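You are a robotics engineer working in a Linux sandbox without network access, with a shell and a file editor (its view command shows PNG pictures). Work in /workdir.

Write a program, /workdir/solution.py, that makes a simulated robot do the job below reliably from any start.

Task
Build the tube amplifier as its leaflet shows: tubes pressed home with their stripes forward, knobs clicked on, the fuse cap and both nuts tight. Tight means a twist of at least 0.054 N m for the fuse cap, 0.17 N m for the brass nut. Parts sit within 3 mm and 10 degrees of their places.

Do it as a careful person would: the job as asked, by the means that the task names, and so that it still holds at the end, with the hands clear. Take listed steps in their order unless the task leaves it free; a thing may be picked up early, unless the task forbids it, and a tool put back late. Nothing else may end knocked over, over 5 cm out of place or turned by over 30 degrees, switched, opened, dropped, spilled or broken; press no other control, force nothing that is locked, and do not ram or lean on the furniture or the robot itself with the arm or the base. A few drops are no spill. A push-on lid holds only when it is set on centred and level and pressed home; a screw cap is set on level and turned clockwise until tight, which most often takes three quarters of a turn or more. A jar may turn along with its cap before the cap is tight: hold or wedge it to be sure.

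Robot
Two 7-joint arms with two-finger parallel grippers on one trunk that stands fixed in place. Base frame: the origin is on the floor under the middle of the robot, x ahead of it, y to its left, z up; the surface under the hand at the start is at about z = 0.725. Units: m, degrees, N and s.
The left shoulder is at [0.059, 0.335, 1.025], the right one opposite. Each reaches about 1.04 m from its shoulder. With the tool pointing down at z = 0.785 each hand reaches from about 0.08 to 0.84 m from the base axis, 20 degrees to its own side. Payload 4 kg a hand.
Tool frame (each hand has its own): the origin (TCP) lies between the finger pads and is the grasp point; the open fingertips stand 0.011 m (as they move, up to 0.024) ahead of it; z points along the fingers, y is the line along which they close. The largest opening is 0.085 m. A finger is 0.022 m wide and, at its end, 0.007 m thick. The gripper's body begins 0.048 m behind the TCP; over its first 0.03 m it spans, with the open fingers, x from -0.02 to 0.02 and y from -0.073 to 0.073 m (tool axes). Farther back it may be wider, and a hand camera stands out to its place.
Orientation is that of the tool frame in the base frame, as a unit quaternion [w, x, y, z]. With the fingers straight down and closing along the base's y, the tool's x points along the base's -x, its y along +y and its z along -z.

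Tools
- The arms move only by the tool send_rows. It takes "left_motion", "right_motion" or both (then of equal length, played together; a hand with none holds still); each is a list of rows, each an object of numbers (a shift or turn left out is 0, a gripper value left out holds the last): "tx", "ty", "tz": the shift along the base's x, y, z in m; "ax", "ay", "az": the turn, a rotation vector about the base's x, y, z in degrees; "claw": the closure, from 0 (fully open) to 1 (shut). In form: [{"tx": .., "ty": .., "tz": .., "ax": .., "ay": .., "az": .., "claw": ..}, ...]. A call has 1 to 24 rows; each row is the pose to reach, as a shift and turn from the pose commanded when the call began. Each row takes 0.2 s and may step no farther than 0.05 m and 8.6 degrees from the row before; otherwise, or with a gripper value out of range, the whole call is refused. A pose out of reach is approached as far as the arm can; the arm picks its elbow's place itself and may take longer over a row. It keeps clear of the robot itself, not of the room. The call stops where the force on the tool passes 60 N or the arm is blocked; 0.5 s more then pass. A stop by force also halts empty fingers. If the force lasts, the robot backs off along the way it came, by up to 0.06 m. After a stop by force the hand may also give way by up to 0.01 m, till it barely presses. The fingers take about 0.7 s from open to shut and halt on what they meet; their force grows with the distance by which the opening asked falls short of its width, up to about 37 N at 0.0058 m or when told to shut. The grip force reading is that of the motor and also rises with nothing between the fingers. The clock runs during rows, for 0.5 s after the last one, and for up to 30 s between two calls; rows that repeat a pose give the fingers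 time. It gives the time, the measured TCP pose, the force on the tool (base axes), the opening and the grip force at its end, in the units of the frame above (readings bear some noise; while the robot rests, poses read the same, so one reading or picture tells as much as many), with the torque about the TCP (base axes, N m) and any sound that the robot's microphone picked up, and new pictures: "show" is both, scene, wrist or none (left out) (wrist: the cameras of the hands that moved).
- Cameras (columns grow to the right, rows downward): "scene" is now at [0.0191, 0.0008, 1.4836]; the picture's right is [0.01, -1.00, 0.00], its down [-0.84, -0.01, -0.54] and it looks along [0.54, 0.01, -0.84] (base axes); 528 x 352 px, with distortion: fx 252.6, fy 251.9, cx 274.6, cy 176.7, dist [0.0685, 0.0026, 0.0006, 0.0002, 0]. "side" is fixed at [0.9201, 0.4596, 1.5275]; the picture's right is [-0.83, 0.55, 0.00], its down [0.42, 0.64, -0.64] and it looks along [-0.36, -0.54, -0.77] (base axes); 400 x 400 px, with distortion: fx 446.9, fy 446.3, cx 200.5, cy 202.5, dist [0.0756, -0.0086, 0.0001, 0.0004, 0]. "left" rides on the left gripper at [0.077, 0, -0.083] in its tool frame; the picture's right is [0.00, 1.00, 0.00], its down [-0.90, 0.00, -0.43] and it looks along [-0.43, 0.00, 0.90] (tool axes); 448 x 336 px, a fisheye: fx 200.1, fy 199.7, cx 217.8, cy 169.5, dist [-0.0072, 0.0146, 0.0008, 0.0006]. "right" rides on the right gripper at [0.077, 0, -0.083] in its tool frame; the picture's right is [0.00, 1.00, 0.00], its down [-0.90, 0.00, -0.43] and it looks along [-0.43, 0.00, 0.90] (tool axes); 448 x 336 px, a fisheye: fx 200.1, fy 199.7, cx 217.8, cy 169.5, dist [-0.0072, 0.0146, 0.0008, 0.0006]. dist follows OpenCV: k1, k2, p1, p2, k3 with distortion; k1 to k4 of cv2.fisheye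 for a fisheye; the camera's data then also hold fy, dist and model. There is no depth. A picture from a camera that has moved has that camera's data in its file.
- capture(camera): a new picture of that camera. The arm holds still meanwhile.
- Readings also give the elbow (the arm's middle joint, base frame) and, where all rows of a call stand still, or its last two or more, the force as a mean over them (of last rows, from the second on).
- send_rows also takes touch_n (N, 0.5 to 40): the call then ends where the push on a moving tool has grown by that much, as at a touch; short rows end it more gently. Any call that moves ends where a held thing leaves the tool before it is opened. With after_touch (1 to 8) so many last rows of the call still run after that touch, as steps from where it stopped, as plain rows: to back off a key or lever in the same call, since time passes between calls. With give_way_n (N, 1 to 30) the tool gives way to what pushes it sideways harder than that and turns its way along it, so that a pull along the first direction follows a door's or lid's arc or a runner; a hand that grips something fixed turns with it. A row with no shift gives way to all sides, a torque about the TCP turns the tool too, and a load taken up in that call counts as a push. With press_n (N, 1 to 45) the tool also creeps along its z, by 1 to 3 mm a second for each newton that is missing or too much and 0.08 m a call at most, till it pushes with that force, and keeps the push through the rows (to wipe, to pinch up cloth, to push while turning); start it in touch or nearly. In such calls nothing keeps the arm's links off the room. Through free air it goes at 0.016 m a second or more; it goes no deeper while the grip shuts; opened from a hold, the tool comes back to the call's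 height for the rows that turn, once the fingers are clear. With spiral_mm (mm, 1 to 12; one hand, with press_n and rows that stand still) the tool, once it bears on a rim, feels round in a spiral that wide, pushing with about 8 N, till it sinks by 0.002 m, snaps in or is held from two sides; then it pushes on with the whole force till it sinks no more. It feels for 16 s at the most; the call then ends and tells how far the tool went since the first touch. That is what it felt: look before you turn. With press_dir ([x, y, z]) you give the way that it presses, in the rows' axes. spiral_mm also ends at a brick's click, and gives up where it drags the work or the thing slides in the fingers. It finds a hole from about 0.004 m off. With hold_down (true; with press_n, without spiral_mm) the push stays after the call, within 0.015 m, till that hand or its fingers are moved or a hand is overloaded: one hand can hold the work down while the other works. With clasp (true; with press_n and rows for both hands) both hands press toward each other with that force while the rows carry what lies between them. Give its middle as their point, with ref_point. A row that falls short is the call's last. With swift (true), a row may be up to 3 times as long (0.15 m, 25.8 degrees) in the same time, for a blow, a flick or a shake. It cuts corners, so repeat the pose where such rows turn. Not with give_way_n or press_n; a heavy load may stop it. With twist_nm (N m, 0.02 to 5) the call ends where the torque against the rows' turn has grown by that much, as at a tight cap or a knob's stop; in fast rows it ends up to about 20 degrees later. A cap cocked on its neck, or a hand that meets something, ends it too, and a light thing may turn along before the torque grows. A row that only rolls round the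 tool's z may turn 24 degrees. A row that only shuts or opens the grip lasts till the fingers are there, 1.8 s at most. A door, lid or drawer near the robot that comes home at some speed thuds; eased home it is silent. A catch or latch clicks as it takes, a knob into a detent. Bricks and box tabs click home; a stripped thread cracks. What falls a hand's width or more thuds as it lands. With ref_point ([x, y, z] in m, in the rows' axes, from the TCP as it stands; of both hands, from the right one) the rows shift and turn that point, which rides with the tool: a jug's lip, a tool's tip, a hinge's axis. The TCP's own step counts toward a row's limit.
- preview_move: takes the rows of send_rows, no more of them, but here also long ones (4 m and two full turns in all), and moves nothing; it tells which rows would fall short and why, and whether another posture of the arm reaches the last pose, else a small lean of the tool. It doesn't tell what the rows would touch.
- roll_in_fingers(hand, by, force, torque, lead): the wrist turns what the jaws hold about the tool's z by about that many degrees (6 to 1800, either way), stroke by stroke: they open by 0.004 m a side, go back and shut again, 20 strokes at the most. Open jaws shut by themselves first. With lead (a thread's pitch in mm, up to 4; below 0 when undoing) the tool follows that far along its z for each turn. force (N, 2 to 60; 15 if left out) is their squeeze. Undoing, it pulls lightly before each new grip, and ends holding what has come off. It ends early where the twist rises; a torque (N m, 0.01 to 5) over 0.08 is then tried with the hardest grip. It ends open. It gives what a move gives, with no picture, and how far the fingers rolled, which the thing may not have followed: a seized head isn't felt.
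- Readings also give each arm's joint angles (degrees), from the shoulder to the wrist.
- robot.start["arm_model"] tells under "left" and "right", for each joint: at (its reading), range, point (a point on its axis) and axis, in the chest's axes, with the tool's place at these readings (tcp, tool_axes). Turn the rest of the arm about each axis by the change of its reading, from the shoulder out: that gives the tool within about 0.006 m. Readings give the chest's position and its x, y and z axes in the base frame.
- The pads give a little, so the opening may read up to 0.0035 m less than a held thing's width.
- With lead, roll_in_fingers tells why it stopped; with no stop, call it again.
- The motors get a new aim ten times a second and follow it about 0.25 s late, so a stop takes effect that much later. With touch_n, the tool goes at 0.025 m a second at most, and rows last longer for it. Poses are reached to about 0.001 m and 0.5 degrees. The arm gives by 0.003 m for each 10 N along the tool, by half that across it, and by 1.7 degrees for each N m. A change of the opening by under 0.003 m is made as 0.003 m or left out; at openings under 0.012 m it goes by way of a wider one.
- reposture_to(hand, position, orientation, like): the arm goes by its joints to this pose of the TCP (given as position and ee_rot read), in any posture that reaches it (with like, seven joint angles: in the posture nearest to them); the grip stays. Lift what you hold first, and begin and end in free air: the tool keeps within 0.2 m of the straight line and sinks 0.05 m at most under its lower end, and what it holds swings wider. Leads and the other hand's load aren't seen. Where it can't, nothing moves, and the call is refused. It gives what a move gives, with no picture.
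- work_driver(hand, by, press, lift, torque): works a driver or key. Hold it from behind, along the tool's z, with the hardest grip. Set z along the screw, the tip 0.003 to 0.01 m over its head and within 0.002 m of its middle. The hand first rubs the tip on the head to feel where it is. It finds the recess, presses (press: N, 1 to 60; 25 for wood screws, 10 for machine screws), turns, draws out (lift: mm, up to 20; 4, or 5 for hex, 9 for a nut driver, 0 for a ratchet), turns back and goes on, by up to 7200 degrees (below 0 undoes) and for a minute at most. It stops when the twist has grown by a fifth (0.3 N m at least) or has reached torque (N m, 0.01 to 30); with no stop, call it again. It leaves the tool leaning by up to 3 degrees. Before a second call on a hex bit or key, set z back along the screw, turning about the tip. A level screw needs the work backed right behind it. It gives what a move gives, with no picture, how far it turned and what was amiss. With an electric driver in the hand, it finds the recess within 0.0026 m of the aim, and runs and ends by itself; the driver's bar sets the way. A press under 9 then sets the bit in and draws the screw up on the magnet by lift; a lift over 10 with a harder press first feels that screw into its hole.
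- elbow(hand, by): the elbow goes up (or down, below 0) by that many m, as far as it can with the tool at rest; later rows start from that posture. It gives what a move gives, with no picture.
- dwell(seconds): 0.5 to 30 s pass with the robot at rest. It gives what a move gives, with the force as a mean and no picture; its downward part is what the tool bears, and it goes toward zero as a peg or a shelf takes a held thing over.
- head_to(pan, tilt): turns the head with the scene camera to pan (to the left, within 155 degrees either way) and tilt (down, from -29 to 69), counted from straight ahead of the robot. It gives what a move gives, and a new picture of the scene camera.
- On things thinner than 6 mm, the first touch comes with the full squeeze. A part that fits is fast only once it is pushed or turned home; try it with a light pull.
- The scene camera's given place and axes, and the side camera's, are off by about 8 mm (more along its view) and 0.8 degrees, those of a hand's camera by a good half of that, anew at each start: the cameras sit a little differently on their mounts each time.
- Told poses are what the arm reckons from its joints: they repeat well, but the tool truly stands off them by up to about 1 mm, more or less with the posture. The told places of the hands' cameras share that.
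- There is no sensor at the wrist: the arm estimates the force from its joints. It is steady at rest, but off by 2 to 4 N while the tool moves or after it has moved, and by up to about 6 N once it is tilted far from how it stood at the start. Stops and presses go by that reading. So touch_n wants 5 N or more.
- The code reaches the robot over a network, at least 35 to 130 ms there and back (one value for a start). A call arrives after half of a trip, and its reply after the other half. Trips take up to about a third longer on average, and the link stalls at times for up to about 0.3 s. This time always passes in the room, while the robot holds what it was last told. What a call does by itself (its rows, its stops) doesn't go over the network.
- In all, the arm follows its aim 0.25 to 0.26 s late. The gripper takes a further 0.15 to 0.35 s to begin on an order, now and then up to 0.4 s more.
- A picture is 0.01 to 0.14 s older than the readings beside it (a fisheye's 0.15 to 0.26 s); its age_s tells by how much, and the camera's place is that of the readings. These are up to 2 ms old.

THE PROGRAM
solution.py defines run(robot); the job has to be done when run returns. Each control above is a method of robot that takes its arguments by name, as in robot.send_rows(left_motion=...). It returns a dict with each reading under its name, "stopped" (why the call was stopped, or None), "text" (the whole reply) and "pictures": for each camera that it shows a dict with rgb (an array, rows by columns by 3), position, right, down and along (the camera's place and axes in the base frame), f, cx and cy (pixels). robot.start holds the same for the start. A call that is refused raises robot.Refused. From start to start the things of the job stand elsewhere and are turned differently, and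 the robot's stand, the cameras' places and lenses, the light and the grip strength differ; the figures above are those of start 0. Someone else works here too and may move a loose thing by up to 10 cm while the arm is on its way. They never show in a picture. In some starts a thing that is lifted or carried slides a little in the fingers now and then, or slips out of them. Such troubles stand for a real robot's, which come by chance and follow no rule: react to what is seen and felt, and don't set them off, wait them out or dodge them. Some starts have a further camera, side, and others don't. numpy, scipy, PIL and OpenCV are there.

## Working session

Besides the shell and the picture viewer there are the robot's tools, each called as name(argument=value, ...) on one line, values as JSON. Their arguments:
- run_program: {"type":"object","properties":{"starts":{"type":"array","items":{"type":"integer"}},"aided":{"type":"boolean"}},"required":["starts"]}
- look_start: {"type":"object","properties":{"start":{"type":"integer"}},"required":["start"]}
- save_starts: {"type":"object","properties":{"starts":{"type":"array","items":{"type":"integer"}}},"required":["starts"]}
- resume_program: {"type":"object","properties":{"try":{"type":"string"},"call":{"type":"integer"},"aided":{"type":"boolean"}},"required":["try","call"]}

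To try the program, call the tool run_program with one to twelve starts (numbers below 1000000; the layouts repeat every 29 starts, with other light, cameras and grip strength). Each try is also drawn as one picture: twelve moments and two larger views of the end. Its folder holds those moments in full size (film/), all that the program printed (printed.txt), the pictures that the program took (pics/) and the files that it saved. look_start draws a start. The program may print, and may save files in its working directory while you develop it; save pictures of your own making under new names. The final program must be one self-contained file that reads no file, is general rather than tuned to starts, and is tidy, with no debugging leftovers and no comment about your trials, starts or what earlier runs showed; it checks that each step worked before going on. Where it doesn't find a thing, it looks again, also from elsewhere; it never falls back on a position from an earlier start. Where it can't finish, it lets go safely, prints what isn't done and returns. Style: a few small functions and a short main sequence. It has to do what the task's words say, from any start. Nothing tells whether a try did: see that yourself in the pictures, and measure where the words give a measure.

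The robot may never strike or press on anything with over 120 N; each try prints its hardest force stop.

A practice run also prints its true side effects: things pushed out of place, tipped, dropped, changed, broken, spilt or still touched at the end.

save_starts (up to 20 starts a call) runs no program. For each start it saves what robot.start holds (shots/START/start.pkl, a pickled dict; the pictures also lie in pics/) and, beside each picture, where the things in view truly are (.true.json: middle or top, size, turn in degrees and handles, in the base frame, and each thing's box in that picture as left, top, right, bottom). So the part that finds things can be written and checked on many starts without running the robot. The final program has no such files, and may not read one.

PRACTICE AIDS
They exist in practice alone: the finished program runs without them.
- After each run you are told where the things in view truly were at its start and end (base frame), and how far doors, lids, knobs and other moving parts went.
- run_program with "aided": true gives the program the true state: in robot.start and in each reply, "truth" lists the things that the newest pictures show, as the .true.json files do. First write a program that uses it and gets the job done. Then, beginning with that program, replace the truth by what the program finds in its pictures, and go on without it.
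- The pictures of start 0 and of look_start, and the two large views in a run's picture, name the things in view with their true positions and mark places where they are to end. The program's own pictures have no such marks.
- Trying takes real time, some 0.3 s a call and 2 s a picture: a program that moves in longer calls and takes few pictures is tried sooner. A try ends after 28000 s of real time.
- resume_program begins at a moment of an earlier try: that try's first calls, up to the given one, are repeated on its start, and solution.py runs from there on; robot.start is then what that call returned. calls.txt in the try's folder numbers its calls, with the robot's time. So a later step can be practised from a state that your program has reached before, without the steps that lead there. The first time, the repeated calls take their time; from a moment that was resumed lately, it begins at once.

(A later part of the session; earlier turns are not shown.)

run_program(starts=[0,4,5,7,8,10,13,16,19,20,21,23], aided=true)

```text
start 0: the program ran to its end; ended at 153 s after 101 calls; force stops 0; side effects: none; picture: runs/009_start0/film.png
truly, at the start (base frame, m): amplifier chassis middle [0.614, -0.002, 0.778], turned -90.0 degrees; transformer cover middle [0.55, 0.204, 0.755], turned 84.0 degrees; fuse middle [0.762, -0.243, 0.751], turned -90.0 degrees; guard plate middle [0.754, -0.003, 0.749], turned -90.0 degrees; spacer middle [0.565, -0.244, 0.752], turned 119.0 degrees; spacer middle [0.52, -0.214, 0.752], turned -91.0 degrees; large tube middle [0.766, 0.24, 0.787], turned -90.0 degrees; large tube middle [0.765, 0.176, 0.787], turned -90.0 degrees; small tube middle [0.623, 0.24, 0.752], turned 172.0 degrees; small tube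 middle [0.62, 0.178, 0.752], turned 177.0 degrees; brass nut middle [0.721, -0.22, 0.741], turned -43.0 degrees; brass nut middle [0.804, -0.261, 0.737], turned 131.0 degrees; amplifier knob middle [0.595, -0.186, 0.743], turned -125.0 degrees; amplifier knob middle [0.508, -0.089, 0.739], turned 14.0 degrees; amplifier knob middle [0.71, -0.264, 0.743], turned -21.0 degrees; fuse cap middle [0.613, -0.254, 0.745], turned 76.0 degrees
truly, at the end (base frame, m): amplifier chassis middle [0.614, -0.002, 0.778], turned -90.0 degrees; transformer cover middle [0.55, 0.204, 0.755], turned 84.0 degrees; fuse middle [0.762, -0.243, 0.751], turned -90.0 degrees; guard plate middle [0.754, -0.003, 0.749], turned -90.0 degrees; spacer middle [0.565, -0.244, 0.752], turned 119.0 degrees; spacer middle [0.52, -0.214, 0.752], turned -91.0 degrees; large tube middle [0.766, 0.24, 0.787], turned -90.0 degrees; large tube middle [0.765, 0.176, 0.787], turned -90.0 degrees; small tube middle [0.623, 0.24, 0.752], turned 172.0 degrees; small tube middle [0.62, 0.178, 0.752], turned 177.0 degrees; brass nut middle [0.721, -0.22, 0.741], turned -43.0 degrees; brass nut middle [0.804, -0.261, 0.737], turned 131.0 degrees; amplifier knob middle [0.595, -0.186, 0.743], turned -125.0 degrees; amplifier knob middle [0.508, -0.089, 0.739], turned 14.0 degrees; amplifier knob middle [0.71, -0.264, 0.743], turned -21.0 degrees; fuse cap middle [0.613, -0.254, 0.745], turned 76.0 degrees
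pics 47 t 152.6 real 169.1414713859558 {}

start 4: the program ran to its end; ended at 146 s after 104 calls; force stops 0; side effects: none; picture: runs/009_start4/film.png
truly, at the start (base frame, m): amplifier chassis middle [0.627, -0.095, 0.778], turned -90.0 degrees; transformer cover middle [0.53, 0.188, 0.751], turned 79.0 degrees; guard plate middle [0.767, -0.096, 0.749], turned -90.0 degrees; spacer middle [0.537, -0.314, 0.752], turned -28.0 degrees; spacer middle [0.612, -0.329, 0.752], turned -157.0 degrees; large tube middle [0.754, 0.272, 0.743], turned -88.0 degrees; large tube middle [0.779, 0.083, 0.787], turned -90.0 degrees; small tube middle [0.64, 0.142, 0.75], turned 143.0 degrees; small tube middle [0.431, 0.13, 0.741], turned 172.0 degrees; brass nut middle [0.605, -0.364, 0.741], turned 77.0 degrees; brass nut middle [0.541, -0.38, 0.731], turned 28.0 degrees; amplifier knob middle [0.734, -0.356, 0.743], turned 141.0 degrees; amplifier knob middle [0.672, -0.288, 0.743], turned 48.0 degrees; amplifier knob middle [0.659, -0.334, 0.743], turned 176.0 degrees; fuse cap middle [0.51, -0.267, 0.735], turned -90.0 degrees; orange t-shirt middle [0.679, 0.333, 0.752], its own corners (two of the hem, then the upper outer ends) [[0.663, 0.264, 0.726], [0.568, 0.399, 0.732], [0.705, 0.41, 0.727], [0.692, 0.331, 0.726]], the middle of its top edge [0.706, 0.396, 0.731], 20% lying open
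truly, at the end (base frame, m): amplifier chassis middle [0.627, -0.095, 0.778], turned -90.0 degrees; transformer cover middle [0.53, 0.188, 0.751], turned 79.0 degrees; fuse middle [0.775, -0.336, 0.751], turned -90.0 degrees; guard plate middle [0.767, -0.096, 0.749], turned -90.0 degrees; spacer middle [0.537, -0.314, 0.752], turned -28.0 degrees; spacer middle [0.612, -0.329, 0.752], turned -157.0 degrees; large tube middle [0.754, 0.272, 0.743], turned -88.0 degrees; large tube middle [0.779, 0.083, 0.787], turned -90.0 degrees; small tube middle [0.64, 0.142, 0.75], turned 143.0 degrees; small tube middle [0.431, 0.13, 0.741], turned 172.0 degrees; brass nut middle [0.605, -0.364, 0.741], turned 77.0 degrees; brass nut middle [0.495, -0.416, 0.731], turned 30.0 degrees; amplifier knob middle [0.734, -0.356, 0.743], turned 141.0 degrees; amplifier knob middle [0.672, -0.288, 0.743], turned 48.0 degrees; amplifier knob middle [0.659, -0.334, 0.743], turned 176.0 degrees; fuse cap middle [0.51, -0.267, 0.735], turned -90.0 degrees
pics 49 t 145.6 real 178.13776302337646 {}

start 5: the program ran to its end; ended at 159 s after 104 calls; force stops 0; side effects: none; picture: runs/009_start5/film.png
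truly, at the start (base frame, m): amplifier chassis middle [0.563, -0.048, 0.778], turned -90.0 degrees; transformer cover middle [0.5, 0.203, 0.755], turned 91.0 degrees; fuse middle [0.713, -0.288, 0.751], turned -90.0 degrees; guard plate middle [0.703, -0.048, 0.749], turned -90.0 degrees; spacer middle [0.457, -0.142, 0.742], turned 177.0 degrees; spacer middle [0.672, -0.341, 0.732], turned -179.0 degrees; large tube middle [0.713, 0.195, 0.787], turned -90.0 degrees; large tube middle [0.713, 0.131, 0.787], turned -90.0 degrees; small tube middle [0.643, 0.256, 0.74], turned 73.0 degrees; small tube middle [0.556, 0.123, 0.75], turned 103.0 degrees; brass nut middle [0.667, -0.229, 0.741], turned 48.0 degrees; brass nut middle [0.555, -0.331, 0.731], turned -177.0 degrees; amplifier knob middle [0.608, -0.215, 0.743], turned -29.0 degrees; amplifier knob middle [0.487, -0.364, 0.733], turned 8.0 degrees; amplifier knob middle [0.585, -0.267, 0.743], turned -71.0 degrees; fuse cap middle [0.713, -0.228, 0.745], turned -90.0 degrees
truly, at the end (base frame, m): amplifier chassis middle [0.563, -0.048, 0.778], turned -90.0 degrees; transformer cover middle [0.5, 0.203, 0.755], turned 91.0 degrees; fuse middle [0.713, -0.288, 0.751], turned -90.0 degrees; guard plate middle [0.703, -0.048, 0.749], turned -90.0 degrees; spacer middle [0.457, -0.142, 0.742], turned 177.0 degrees; spacer middle [0.672, -0.341, 0.732], turned -179.0 degrees; large tube middle [0.713, 0.195, 0.787], turned -90.0 degrees; large tube middle [0.713, 0.131, 0.787], turned -90.0 degrees; small tube middle [0.643, 0.256, 0.74], turned 73.0 degrees; small tube middle [0.556, 0.123, 0.75], turned 103.0 degrees; brass nut middle [0.667, -0.229, 0.741], turned 48.0 degrees; brass nut middle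 [0.555, -0.331, 0.731], turned -177.0 degrees; amplifier knob middle [0.522, -0.238, 0.743], turned -20.0 degrees; amplifier knob middle [0.487, -0.364, 0.733], turned 8.0 degrees; amplifier knob middle [0.585, -0.267, 0.743], turned -71.0 degrees; fuse cap middle [0.713, -0.228, 0.745], turned -90.0 degrees
pics 47 t 159.0 real 180.16171598434448 {}

start 7: the program ran to its end; ended at 186 s after 110 calls; force stops 0; side effects: none; picture: runs/009_start7/film.png
truly, at the start (base frame, m): amplifier chassis middle [0.45, -0.031, 0.774], turned -159.0 degrees; transformer cover middle [0.555, 0.138, 0.755], turned -10.0 degrees; guard plate middle [0.703, -0.048, 0.749], turned -90.0 degrees; spacer middle [0.756, -0.177, 0.742], turned -87.0 degrees; spacer middle [0.46, -0.296, 0.742], turned -97.0 degrees; large tube middle [0.315, 0.222, 0.744], turned 166.0 degrees; large tube middle [0.675, 0.25, 0.743], turned 105.0 degrees; small tube middle [0.571, 0.273, 0.741], turned -129.0 degrees; small tube middle [0.77, 0.148, 0.76], turned -99.0 degrees; brass nut middle [0.743, -0.325, 0.737], turned 137.0 degrees; brass nut middle [0.676, -0.274, 0.741], turned -5.0 degrees; amplifier knob middle [0.555, -0.228, 0.743], turned -179.0 degrees; amplifier knob middle [0.502, -0.227, 0.743], turned 9.0 degrees; amplifier knob middle [0.665, -0.231, 0.743], turned -141.0 degrees; fuse cap middle [0.573, -0.306, 0.745], turned 71.0 degrees; green work mat middle [0.608, -0.048, 0.738], turned -90.0 degrees
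truly, at the end (base frame, m): amplifier chassis middle [0.45, -0.031, 0.774], turned -159.0 degrees; transformer cover middle [0.555, 0.138, 0.755], turned -10.0 degrees; fuse middle [0.713, -0.288, 0.751], turned -90.0 degrees; guard plate middle [0.703, -0.048, 0.749], turned -90.0 degrees; spacer middle [0.756, -0.177, 0.742], turned -87.0 degrees; spacer middle [0.46, -0.296, 0.742], turned -97.0 degrees; large tube middle [0.315, 0.222, 0.744], turned 166.0 degrees; large tube middle [0.675, 0.25, 0.743], turned 105.0 degrees; small tube middle [0.571, 0.273, 0.741], turned -129.0 degrees; small tube middle [0.77, 0.148, 0.76], turned -99.0 degrees; brass nut middle [0.743, -0.325, 0.737], turned 137.0 degrees; brass nut middle [0.676, -0.274, 0.741], turned -5.0 degrees; amplifier knob middle [0.555, -0.228, 0.743], turned -179.0 degrees; amplifier knob middle [0.502, -0.227, 0.743], turned 9.0 degrees; amplifier knob middle [0.665, -0.231, 0.743], turned -141.0 degrees; fuse cap middle [0.573, -0.306, 0.745], turned 71.0 degrees
TROUBLE amplifier leaflet the right camera cannot look at [ 0.878 -0.048  0.858] None
pics 49 t 186.1 real 199.76226139068604 {}

start 8: the program ran to its end; ended at 161 s after 106 calls; force stops 0; side effects: none; picture: runs/009_start8/film.png
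truly, at the start (base frame, m): amplifier chassis middle [0.497, -0.118, 0.776], turned 2.0 degrees; transformer cover middle [0.487, 0.143, 0.755], turned -131.0 degrees; guard plate middle [0.703, -0.048, 0.749], turned -90.0 degrees; spacer middle [0.735, -0.33, 0.742], turned 38.0 degrees; spacer middle [0.757, -0.185, 0.742], turned 173.0 degrees; large tube middle [0.495, 0.042, 0.754], turned 77.0 degrees; large tube middle [0.539, 0.28, 0.744], turned -69.0 degrees; small tube middle [0.567, 0.068, 0.75], turned -118.0 degrees; small tube middle [0.677, 0.247, 0.74], turned 58.0 degrees; brass nut middle [0.583, -0.228, 0.741], turned -13.0 degrees; brass nut middle [0.622, -0.285, 0.741], turned 73.0 degrees; amplifier knob middle [0.5, -0.264, 0.743], turned 145.0 degrees; amplifier knob middle [0.488, -0.341, 0.737], turned -171.0 degrees; amplifier knob middle [0.663, -0.278, 0.743], turned -174.0 degrees; fuse cap middle [0.77, -0.271, 0.735], turned -87.0 degrees; folded orange t-shirt middle [0.593, -0.491, 0.756], turned -89.0 degrees
truly, at the end (base frame, m): amplifier chassis middle [0.497, -0.118, 0.776], turned 2.0 degrees; transformer cover middle [0.487, 0.143, 0.755], turned -131.0 degrees; fuse middle [0.713, -0.288, 0.751], turned -90.0 degrees; guard plate middle [0.703, -0.048, 0.749], turned -90.0 degrees; spacer middle [0.735, -0.33, 0.742], turned 38.0 degrees; spacer middle [0.757, -0.185, 0.742], turned 173.0 degrees; large tube middle [0.495, 0.042, 0.754], turned 77.0 degrees; large tube middle [0.539, 0.28, 0.744], turned -69.0 degrees; small tube middle [0.567, 0.068, 0.75], turned -118.0 degrees; small tube middle [0.677, 0.247, 0.74], turned 58.0 degrees; brass nut middle [0.583, -0.228, 0.741], turned -13.0 degrees; brass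 nut middle [0.622, -0.285, 0.741], turned 73.0 degrees; amplifier knob middle [0.5, -0.264, 0.743], turned 145.0 degrees; amplifier knob middle [0.488, -0.341, 0.737], turned -171.0 degrees; amplifier knob middle [0.663, -0.278, 0.743], turned -174.0 degrees; fuse cap middle [0.77, -0.271, 0.735], turned -87.0 degrees
pics 49 t 161.2 real 177.62580823898315 {}

start 10: the program ran to its end; ended at 148 s after 99 calls; force stops 0; side effects: none; picture: runs/009_start10/film.png
truly, at the start (base frame, m): amplifier chassis middle [0.563, 0.052, 0.778], turned -90.0 degrees; transformer cover middle [0.482, 0.282, 0.755], turned -180.0 degrees; fuse middle [0.713, -0.188, 0.751], turned -90.0 degrees; guard plate middle [0.703, 0.052, 0.749], turned -90.0 degrees; spacer middle [0.594, -0.174, 0.752], turned 22.0 degrees; spacer middle [0.704, -0.161, 0.752], turned 166.0 degrees; large tube middle [0.555, 0.26, 0.754], turned 134.0 degrees; large tube middle [0.713, 0.231, 0.787], turned -90.0 degrees; small tube middle [0.627, 0.354, 0.74], turned 92.0 degrees; small tube middle [0.628, 0.231, 0.776], turned -90.0 degrees; brass nut middle [0.463, -0.223, 0.737], turned 44.0 degrees; brass nut middle [0.755, -0.142, 0.737], turned -154.0 degrees; amplifier knob middle [0.55, -0.112, 0.743], turned -94.0 degrees; amplifier knob middle [0.532, -0.194, 0.743], turned 156.0 degrees; amplifier knob middle [0.455, -0.089, 0.738], turned -66.0 degrees; fuse cap middle [0.743, -0.245, 0.735], turned -12.0 degrees
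truly, at the end (base frame, m): amplifier chassis middle [0.563, 0.052, 0.778], turned -90.0 degrees; transformer cover middle [0.482, 0.282, 0.755], turned -180.0 degrees; fuse middle [0.713, -0.188, 0.751], turned -90.0 degrees; guard plate middle [0.703, 0.052, 0.749], turned -90.0 degrees; spacer middle [0.594, -0.174, 0.752], turned 22.0 degrees; spacer middle [0.704, -0.161, 0.752], turned 166.0 degrees; large tube middle [0.555, 0.26, 0.754], turned 134.0 degrees; large tube middle [0.713, 0.231, 0.787], turned -90.0 degrees; small tube middle [0.627, 0.354, 0.74], turned 92.0 degrees; small tube middle [0.628, 0.231, 0.776], turned -90.0 degrees; brass nut middle [0.463, -0.223, 0.737], turned 44.0 degrees; brass nut middle [0.755, -0.142, 0.737], turned -154.0 degrees; amplifier knob middle [0.55, -0.112, 0.743], turned -94.0 degrees; amplifier knob middle [0.532, -0.194, 0.743], turned 156.0 degrees; amplifier knob middle [0.455, -0.089, 0.738], turned -66.0 degrees; fuse cap middle [0.743, -0.245, 0.735], turned -12.0 degrees
pics 45 t 147.6 real 162.76691818237305 {}

start 13: the program ran to its end; ended at 170 s after 111 calls; force stops 0; side effects: none; picture: runs/009_start13/film.png
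truly, at the start (base frame, m): amplifier chassis middle [0.563, 0.002, 0.778], turned -90.0 degrees; transformer cover middle [0.488, 0.244, 0.755], turned -118.0 degrees; guard plate middle [0.703, 0.002, 0.749], turned -90.0 degrees; spacer middle [0.516, -0.231, 0.752], turned -157.0 degrees; spacer middle [0.456, -0.255, 0.742], turned -174.0 degrees; large tube middle [0.713, 0.245, 0.787], turned -90.0 degrees; large tube middle [0.713, 0.181, 0.787], turned -90.0 degrees; small tube middle [0.622, 0.183, 0.776], turned 13.0 degrees; small tube middle [0.528, 0.336, 0.741], turned -62.0 degrees; brass nut middle [0.564, -0.172, 0.741], turned -22.0 degrees; brass nut middle [0.603, -0.281, 0.731], turned -103.0 degrees; amplifier knob middle [0.518, -0.166, 0.743], turned -33.0 degrees; amplifier knob middle [0.456, -0.195, 0.738], turned 19.0 degrees; amplifier knob middle [0.515, -0.279, 0.738], turned -64.0 degrees; fuse cap middle [0.665, -0.252, 0.745], turned -52.0 degrees; folded orange t-shirt middle [0.593, -0.441, 0.756], turned -89.0 degrees
truly, at the end (base frame, m): amplifier chassis middle [0.563, 0.002, 0.778], turned -90.0 degrees; transformer cover middle [0.488, 0.244, 0.755], turned -118.0 degrees; fuse middle [0.713, -0.238, 0.751], turned -90.0 degrees; guard plate middle [0.703, 0.002, 0.749], turned -90.0 degrees; spacer middle [0.516, -0.231, 0.752], turned -157.0 degrees; spacer middle [0.456, -0.255, 0.742], turned -174.0 degrees; large tube middle [0.713, 0.245, 0.787], turned -90.0 degrees; large tube middle [0.713, 0.181, 0.787], turned -90.0 degrees; small tube middle [0.622, 0.183, 0.776], turned 13.0 degrees; small tube middle [0.528, 0.336, 0.741], turned -62.0 degrees; brass nut middle [0.564, -0.172, 0.741], turned -22.0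 degrees; brass nut middle [0.603, -0.281, 0.731], turned -103.0 degrees; amplifier knob middle [0.518, -0.166, 0.743], turned -33.0 degrees; amplifier knob middle [0.456, -0.195, 0.738], turned 19.0 degrees; amplifier knob middle [0.515, -0.279, 0.738], turned -64.0 degrees; fuse cap middle [0.665, -0.252, 0.745], turned -52.0 degrees
TROUBLE amplifier leaflet the right camera cannot look at [0.87  0.036 0.858] None
pics 49 t 170.1 real 196.68490934371948 {}

start 16: the program ran to its end; ended at 151 s after 105 calls; force stops 0; side effects: none; picture: runs/009_start16/film.png
truly, at the start (base frame, m): amplifier chassis middle [0.613, 0.002, 0.778], turned -90.0 degrees; transformer cover middle [0.479, 0.189, 0.746], turned -91.0 degrees; guard plate middle [0.753, 0.002, 0.749], turned -90.0 degrees; spacer middle [0.697, -0.169, 0.752], turned 138.0 degrees; spacer middle [0.681, -0.222, 0.752], turned 20.0 degrees; large tube middle [0.737, 0.332, 0.743], turned 83.0 degrees; large tube middle [0.651, 0.308, 0.743], turned 45.0 degrees; small tube middle [0.498, 0.262, 0.745], turned -143.0 degrees; small tube middle [0.566, 0.259, 0.75], turned 110.0 degrees; brass nut middle [0.723, -0.225, 0.741], turned -84.0 degrees; brass nut middle [0.636, -0.2, 0.741], turned 22.0 degrees; amplifier knob middle [0.548, -0.283, 0.733], turned 138.0 degrees; amplifier knob middle [0.54, -0.195, 0.743], turned -165.0 degrees; amplifier knob middle [0.583, -0.174, 0.743], turned 165.0 degrees; fuse cap middle [0.742, -0.164, 0.745], turned 145.0 degrees; orange t-shirt middle [0.679, 0.433, 0.752], its own corners (two of the hem, then the upper outer ends) [[0.663, 0.364, 0.726], [0.568, 0.499, 0.732], [0.705, 0.51, 0.727], [0.692, 0.431, 0.726]],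 the middle of its top edge [0.706, 0.496, 0.731], 20% lying open
truly, at the end (base frame, m): amplifier chassis middle [0.613, 0.002, 0.778], turned -90.0 degrees; transformer cover middle [0.479, 0.189, 0.746], turned -91.0 degrees; fuse middle [0.763, -0.238, 0.751], turned -90.0 degrees; guard plate middle [0.753, 0.002, 0.749], turned -90.0 degrees; spacer middle [0.697, -0.169, 0.752], turned 138.0 degrees; spacer middle [0.681, -0.222, 0.752], turned 20.0 degrees; large tube middle [0.737, 0.332, 0.743], turned 83.0 degrees; large tube middle [0.651, 0.308, 0.743], turned 45.0 degrees; small tube middle [0.498, 0.262, 0.745], turned -143.0 degrees; small tube middle [0.566, 0.259, 0.75], turned 110.0 degrees; brass nut middle [0.723, -0.225, 0.741], turned -84.0 degrees; brass nut middle [0.636, -0.2, 0.741], turned 22.0 degrees; amplifier knob middle [0.548, -0.283, 0.733], turned 138.0 degrees; amplifier knob middle [0.54, -0.195, 0.743], turned -165.0 degrees; amplifier knob middle [0.583, -0.174, 0.743], turned 165.0 degrees; fuse cap middle [0.742, -0.164, 0.745], turned 145.0 degrees
pics 49 t 150.5 real 169.75836181640625 {}

start 19: the program ran to its end; ended at 163 s after 101 calls; force stops 0; side effects: none; picture: runs/009_start19/film.png
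truly, at the start (base frame, m): amplifier chassis middle [0.504, -0.098, 0.775], turned -29.0 degrees; transformer cover middle [0.522, 0.173, 0.755], turned 8.0 degrees; guard plate middle [0.738, -0.075, 0.749], turned -89.0 degrees; spacer middle [0.765, -0.343, 0.752], turned -160.0 degrees; spacer middle [0.811, -0.261, 0.732], turned 91.0 degrees; large tube middle [0.816, 0.184, 0.744], turned 87.0 degrees; large tube middle [0.744, 0.105, 0.787], turned -89.0 degrees; small tube middle [0.582, 0.2, 0.747], turned -176.0 degrees; small tube middle [0.597, 0.108, 0.75], turned 162.0 degrees; brass nut middle [0.739, -0.283, 0.741], turned -40.0 degrees; brass nut middle [0.635, -0.295, 0.741], turned 111.0 degrees; amplifier knob middle [0.534, -0.287, 0.743], turned 149.0 degrees; amplifier knob middle [0.625, -0.364, 0.733], turned 51.0 degrees; amplifier knob middle [0.714, -0.235, 0.743], turned -171.0 degrees; fuse cap middle [0.574, -0.338, 0.745], turned 50.0 degrees; folded orange t-shirt middle [0.643, -0.541, 0.756], turned -89.0 degrees
truly, at the end (base frame, m): amplifier chassis middle [0.504, -0.098, 0.775], turned -29.0 degrees; transformer cover middle [0.522, 0.173, 0.755], turned 8.0 degrees; fuse middle [0.753, -0.314, 0.751], turned -89.0 degrees; guard plate middle [0.738, -0.075, 0.749], turned -89.0 degrees; spacer middle [0.765, -0.343, 0.752], turned -160.0 degrees; spacer middle [0.811, -0.261, 0.732], turned 91.0 degrees; large tube middle [0.816, 0.184, 0.744], turned 87.0 degrees; large tube middle [0.744, 0.105, 0.787], turned -89.0 degrees; small tube middle [0.582, 0.2, 0.747], turned -176.0 degrees; small tube middle [0.597, 0.108, 0.75], turned 162.0 degrees; brass nut middle [0.739, -0.283, 0.741], turned -40.0 degrees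; brass nut middle [0.635, -0.295, 0.741], turned 111.0 degrees; amplifier knob middle [0.534, -0.287, 0.743], turned 149.0 degrees; amplifier knob middle [0.625, -0.364, 0.733], turned 51.0 degrees; amplifier knob middle [0.714, -0.235, 0.743], turned -171.0 degrees; fuse cap middle [0.574, -0.338, 0.745], turned 50.0 degrees
pics 47 t 162.6 real 174.60713863372803 {}

start 20: the program ran to its end; ended at 155 s after 103 calls; force stops 0; side effects: none; picture: runs/009_start20/film.png
truly, at the start (base frame, m): amplifier chassis middle [0.505, -0.008, 0.774], turned -25.0 degrees; transformer cover middle [0.54, 0.199, 0.755], turned -86.0 degrees; guard plate middle [0.753, 0.002, 0.749], turned -90.0 degrees; spacer middle [0.675, -0.238, 0.752], turned -140.0 degrees; spacer middle [0.75, -0.158, 0.752], turned -145.0 degrees; large tube middle [0.847, 0.253, 0.743], turned -43.0 degrees; large tube middle [0.628, 0.207, 0.753], turned -145.0 degrees; small tube middle [0.719, 0.325, 0.74], turned 79.0 degrees; small tube middle [0.62, 0.304, 0.74], turned 84.0 degrees; brass nut middle [0.759, -0.203, 0.741], turned -145.0 degrees; brass nut middle [0.615, -0.236, 0.741], turned -53.0 degrees; amplifier knob middle [0.503, -0.236, 0.733], turned 2.0 degrees; amplifier knob middle [0.693, -0.091, 0.743], turned -54.0 degrees; amplifier knob middle [0.545, -0.281, 0.737], turned 130.0 degrees; fuse cap middle [0.722, -0.282, 0.735], turned -169.0 degrees; orange t-shirt middle [0.679, 0.433, 0.752], its own corners (two of the hem, then the upper outer ends) [[0.663, 0.364, 0.726], [0.568, 0.499, 0.732], [0.705, 0.51, 0.727], [0.692, 0.431, 0.726]], the middle of its top edge [0.706, 0.496, 0.731], 20% lying open
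truly, at the end (base frame, m): amplifier chassis middle [0.505, -0.008, 0.774], turned -25.0 degrees; transformer cover middle [0.54, 0.199, 0.755], turned -86.0 degrees; fuse middle [0.763, -0.238, 0.751], turned -90.0 degrees; guard plate middle [0.753, 0.002, 0.749], turned -90.0 degrees; spacer middle [0.675, -0.238, 0.752], turned -140.0 degrees; spacer middle [0.75, -0.158, 0.752], turned -145.0 degrees; large tube middle [0.847, 0.253, 0.743], turned -43.0 degrees; large tube middle [0.628, 0.207, 0.753], turned -145.0 degrees; small tube middle [0.719, 0.325, 0.74], turned 79.0 degrees; small tube middle [0.62, 0.304, 0.74], turned 84.0 degrees; brass nut middle [0.759, -0.203, 0.741], turned -145.0 degrees; brass nut middle [0.615, -0.236, 0.741], turned -53.0 degrees; amplifier knob middle [0.503, -0.236, 0.733], turned 2.0 degrees; amplifier knob middle [0.693, -0.091, 0.743], turned -54.0 degrees; amplifier knob middle [0.545, -0.281, 0.737], turned 130.0 degrees; fuse cap middle [0.722, -0.282, 0.735], turned -169.0 degrees
pics 47 t 154.6 real 167.75958037376404 {}

start 21: the program ran to its end; ended at 163 s after 104 calls; force stops 0; side effects: none; picture: runs/009_start21/film.png
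truly, at the start (base frame, m): amplifier chassis middle [0.542, 0.007, 0.776], turned 13.0 degrees; transformer cover middle [0.535, 0.29, 0.75], turned 9.0 degrees; guard plate middle [0.753, 0.002, 0.749], turned -90.0 degrees; spacer middle [0.699, -0.287, 0.732], turned -5.0 degrees; spacer middle [0.627, -0.292, 0.732], turned 3.0 degrees; large tube middle [0.763, 0.245, 0.787], turned -90.0 degrees; large tube middle [0.815, 0.17, 0.744], turned -4.0 degrees; small tube middle [0.693, 0.294, 0.74], turned 74.0 degrees; small tube middle [0.678, 0.181, 0.776], turned -90.0 degrees; brass nut middle [0.672, -0.21, 0.741], turned 132.0 degrees; brass nut middle [0.622, -0.126, 0.741], turned -147.0 degrees; amplifier knob middle [0.599, -0.196, 0.743], turned 147.0 degrees; amplifier knob middle [0.696, -0.122, 0.743], turned -91.0 degrees; amplifier knob middle [0.57, -0.135, 0.743], turned 42.0 degrees; fuse cap middle [0.774, -0.28, 0.735], turned 1.0 degrees; folded orange t-shirt middle [0.643, -0.441, 0.756], turned -89.0 degrees
truly, at the end (base frame, m): amplifier chassis middle [0.542, 0.007, 0.776], turned 13.0 degrees; transformer cover middle [0.535, 0.29, 0.75], turned 9.0 degrees; fuse middle [0.763, -0.238, 0.751], turned -90.0 degrees; guard plate middle [0.753, 0.002, 0.749], turned -90.0 degrees; spacer middle [0.699, -0.287, 0.732], turned -5.0 degrees; spacer middle [0.627, -0.292, 0.732], turned 3.0 degrees; large tube middle [1.028, 0.292, 0.744], turned -5.0 degrees; large tube middle [0.815, 0.17, 0.744], turned -4.0 degrees; small tube middle [0.693, 0.295, 0.741], turned 80.0 degrees; small tube middle [0.678, 0.181, 0.776], turned -90.0 degrees; brass nut middle [0.672, -0.21, 0.741], turned 132.0 degrees; brass nut middle [0.622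, -0.126, 0.741], turned -147.0 degrees; amplifier knob middle [0.599, -0.196, 0.743], turned 147.0 degrees; amplifier knob middle [0.696, -0.122, 0.743], turned -91.0 degrees; amplifier knob middle [0.57, -0.135, 0.743], turned 42.0 degrees; fuse cap middle [0.774, -0.28, 0.735], turned 1.0 degrees
TROUBLE amplifier leaflet the right camera cannot look at [0.928 0.002 0.858] None
pics 47 t 162.8 real 174.28274297714233 {}

start 23: the program ran to its end; ended at 175 s after 107 calls; force stops 0; side effects: none; picture: runs/009_start23/film.png
truly, at the start (base frame, m): amplifier chassis middle [0.483, -0.107, 0.775], turned 11.0 degrees; transformer cover middle [0.564, 0.097, 0.755], turned 109.0 degrees; guard plate middle [0.704, -0.097, 0.749], turned -90.0 degrees; spacer middle [0.597, -0.242, 0.752], turned 161.0 degrees; spacer middle [0.766, -0.181, 0.737], turned 1.0 degrees; large tube middle [0.714, 0.146, 0.787], turned -90.0 degrees; large tube middle [0.714, 0.082, 0.787], turned -90.0 degrees; small tube middle [0.629, 0.146, 0.776], turned -90.0 degrees; small tube middle [0.451, 0.149, 0.746], turned 139.0 degrees; brass nut middle [0.646, 0.022, 0.741], turned -89.0 degrees; brass nut middle [0.613, -0.378, 0.736], turned 139.0 degrees; amplifier knob middle [0.51, -0.253, 0.743], turned 110.0 degrees; amplifier knob middle [0.515, -0.307, 0.743], turned 172.0 degrees; amplifier knob middle [0.654, -0.312, 0.743], turned -162.0 degrees; fuse cap middle [0.661, -0.356, 0.745], turned -137.0 degrees; green work mat middle [0.609, -0.097, 0.738], turned -90.0 degrees
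truly, at the end (base frame, m): amplifier chassis middle [0.483, -0.107, 0.775], turned 11.0 degrees; transformer cover middle [0.564, 0.097, 0.755], turned 109.0 degrees; fuse middle [0.713, -0.337, 0.751], turned -90.0 degrees; guard plate middle [0.704, -0.097, 0.749], turned -90.0 degrees; spacer middle [0.597, -0.242, 0.752], turned 161.0 degrees; spacer middle [0.766, -0.181, 0.737], turned 1.0 degrees; large tube middle [0.714, 0.146, 0.787], turned -90.0 degrees; large tube middle [0.714, 0.082, 0.787], turned -90.0 degrees; small tube middle [0.629, 0.146, 0.776], turned -90.0 degrees; small tube middle [0.451, 0.149, 0.746], turned 139.0 degrees; brass nut middle [0.646, 0.022, 0.741], turned -89.0 degrees; brass nut middle [0.613, -0.378, 0.736], turned 139.0 degrees; amplifier knob middle [0.51, -0.253, 0.743], turned 110.0 degrees; amplifier knob middle [0.515, -0.307, 0.743], turned 172.0 degrees; amplifier knob middle [0.654, -0.312, 0.743], turned -162.0 degrees; fuse cap middle [0.661, -0.356, 0.745], turned -137.0 degrees
pics 49 t 174.6 real 188.58432745933533 {}
```

```bash
cd /workdir; tail -qn3 runs/009*/printed.txt | cut -c1-200
```

```text
pics 47 t 152.6 real 169.1414713859558 {}
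pics 45 t 147.6 real 162.76691818237305 {}
TROUBLE amplifier leaflet the right camera cannot look at [0.87  0.036 0.858] None
pics 49 t 170.1 real 196.68490934371948 {}
pics 49 t 150.5 real 169.75836181640625 {}
pics 47 t 162.6 real 174.60713863372803 {}
pics 47 t 154.6 real 167.75958037376404 {}
TROUBLE amplifier leaflet the right camera cannot look at [0.928 0.002 0.858] None
pics 47 t 162.8 real 174.28274297714233 {}
pics 49 t 174.6 real 188.58432745933533 {}
pics 49 t 145.6 real 178.13776302337646 {}
pics 47 t 159.0 real 180.16171598434448 {}
TROUBLE amplifier leaflet the right camera cannot look at [ 0.878 -0.048  0.858] None
pics 49 t 186.1 real 199.76226139068604 {}
pics 49 t 161.2 real 177.62580823898315 {}
```

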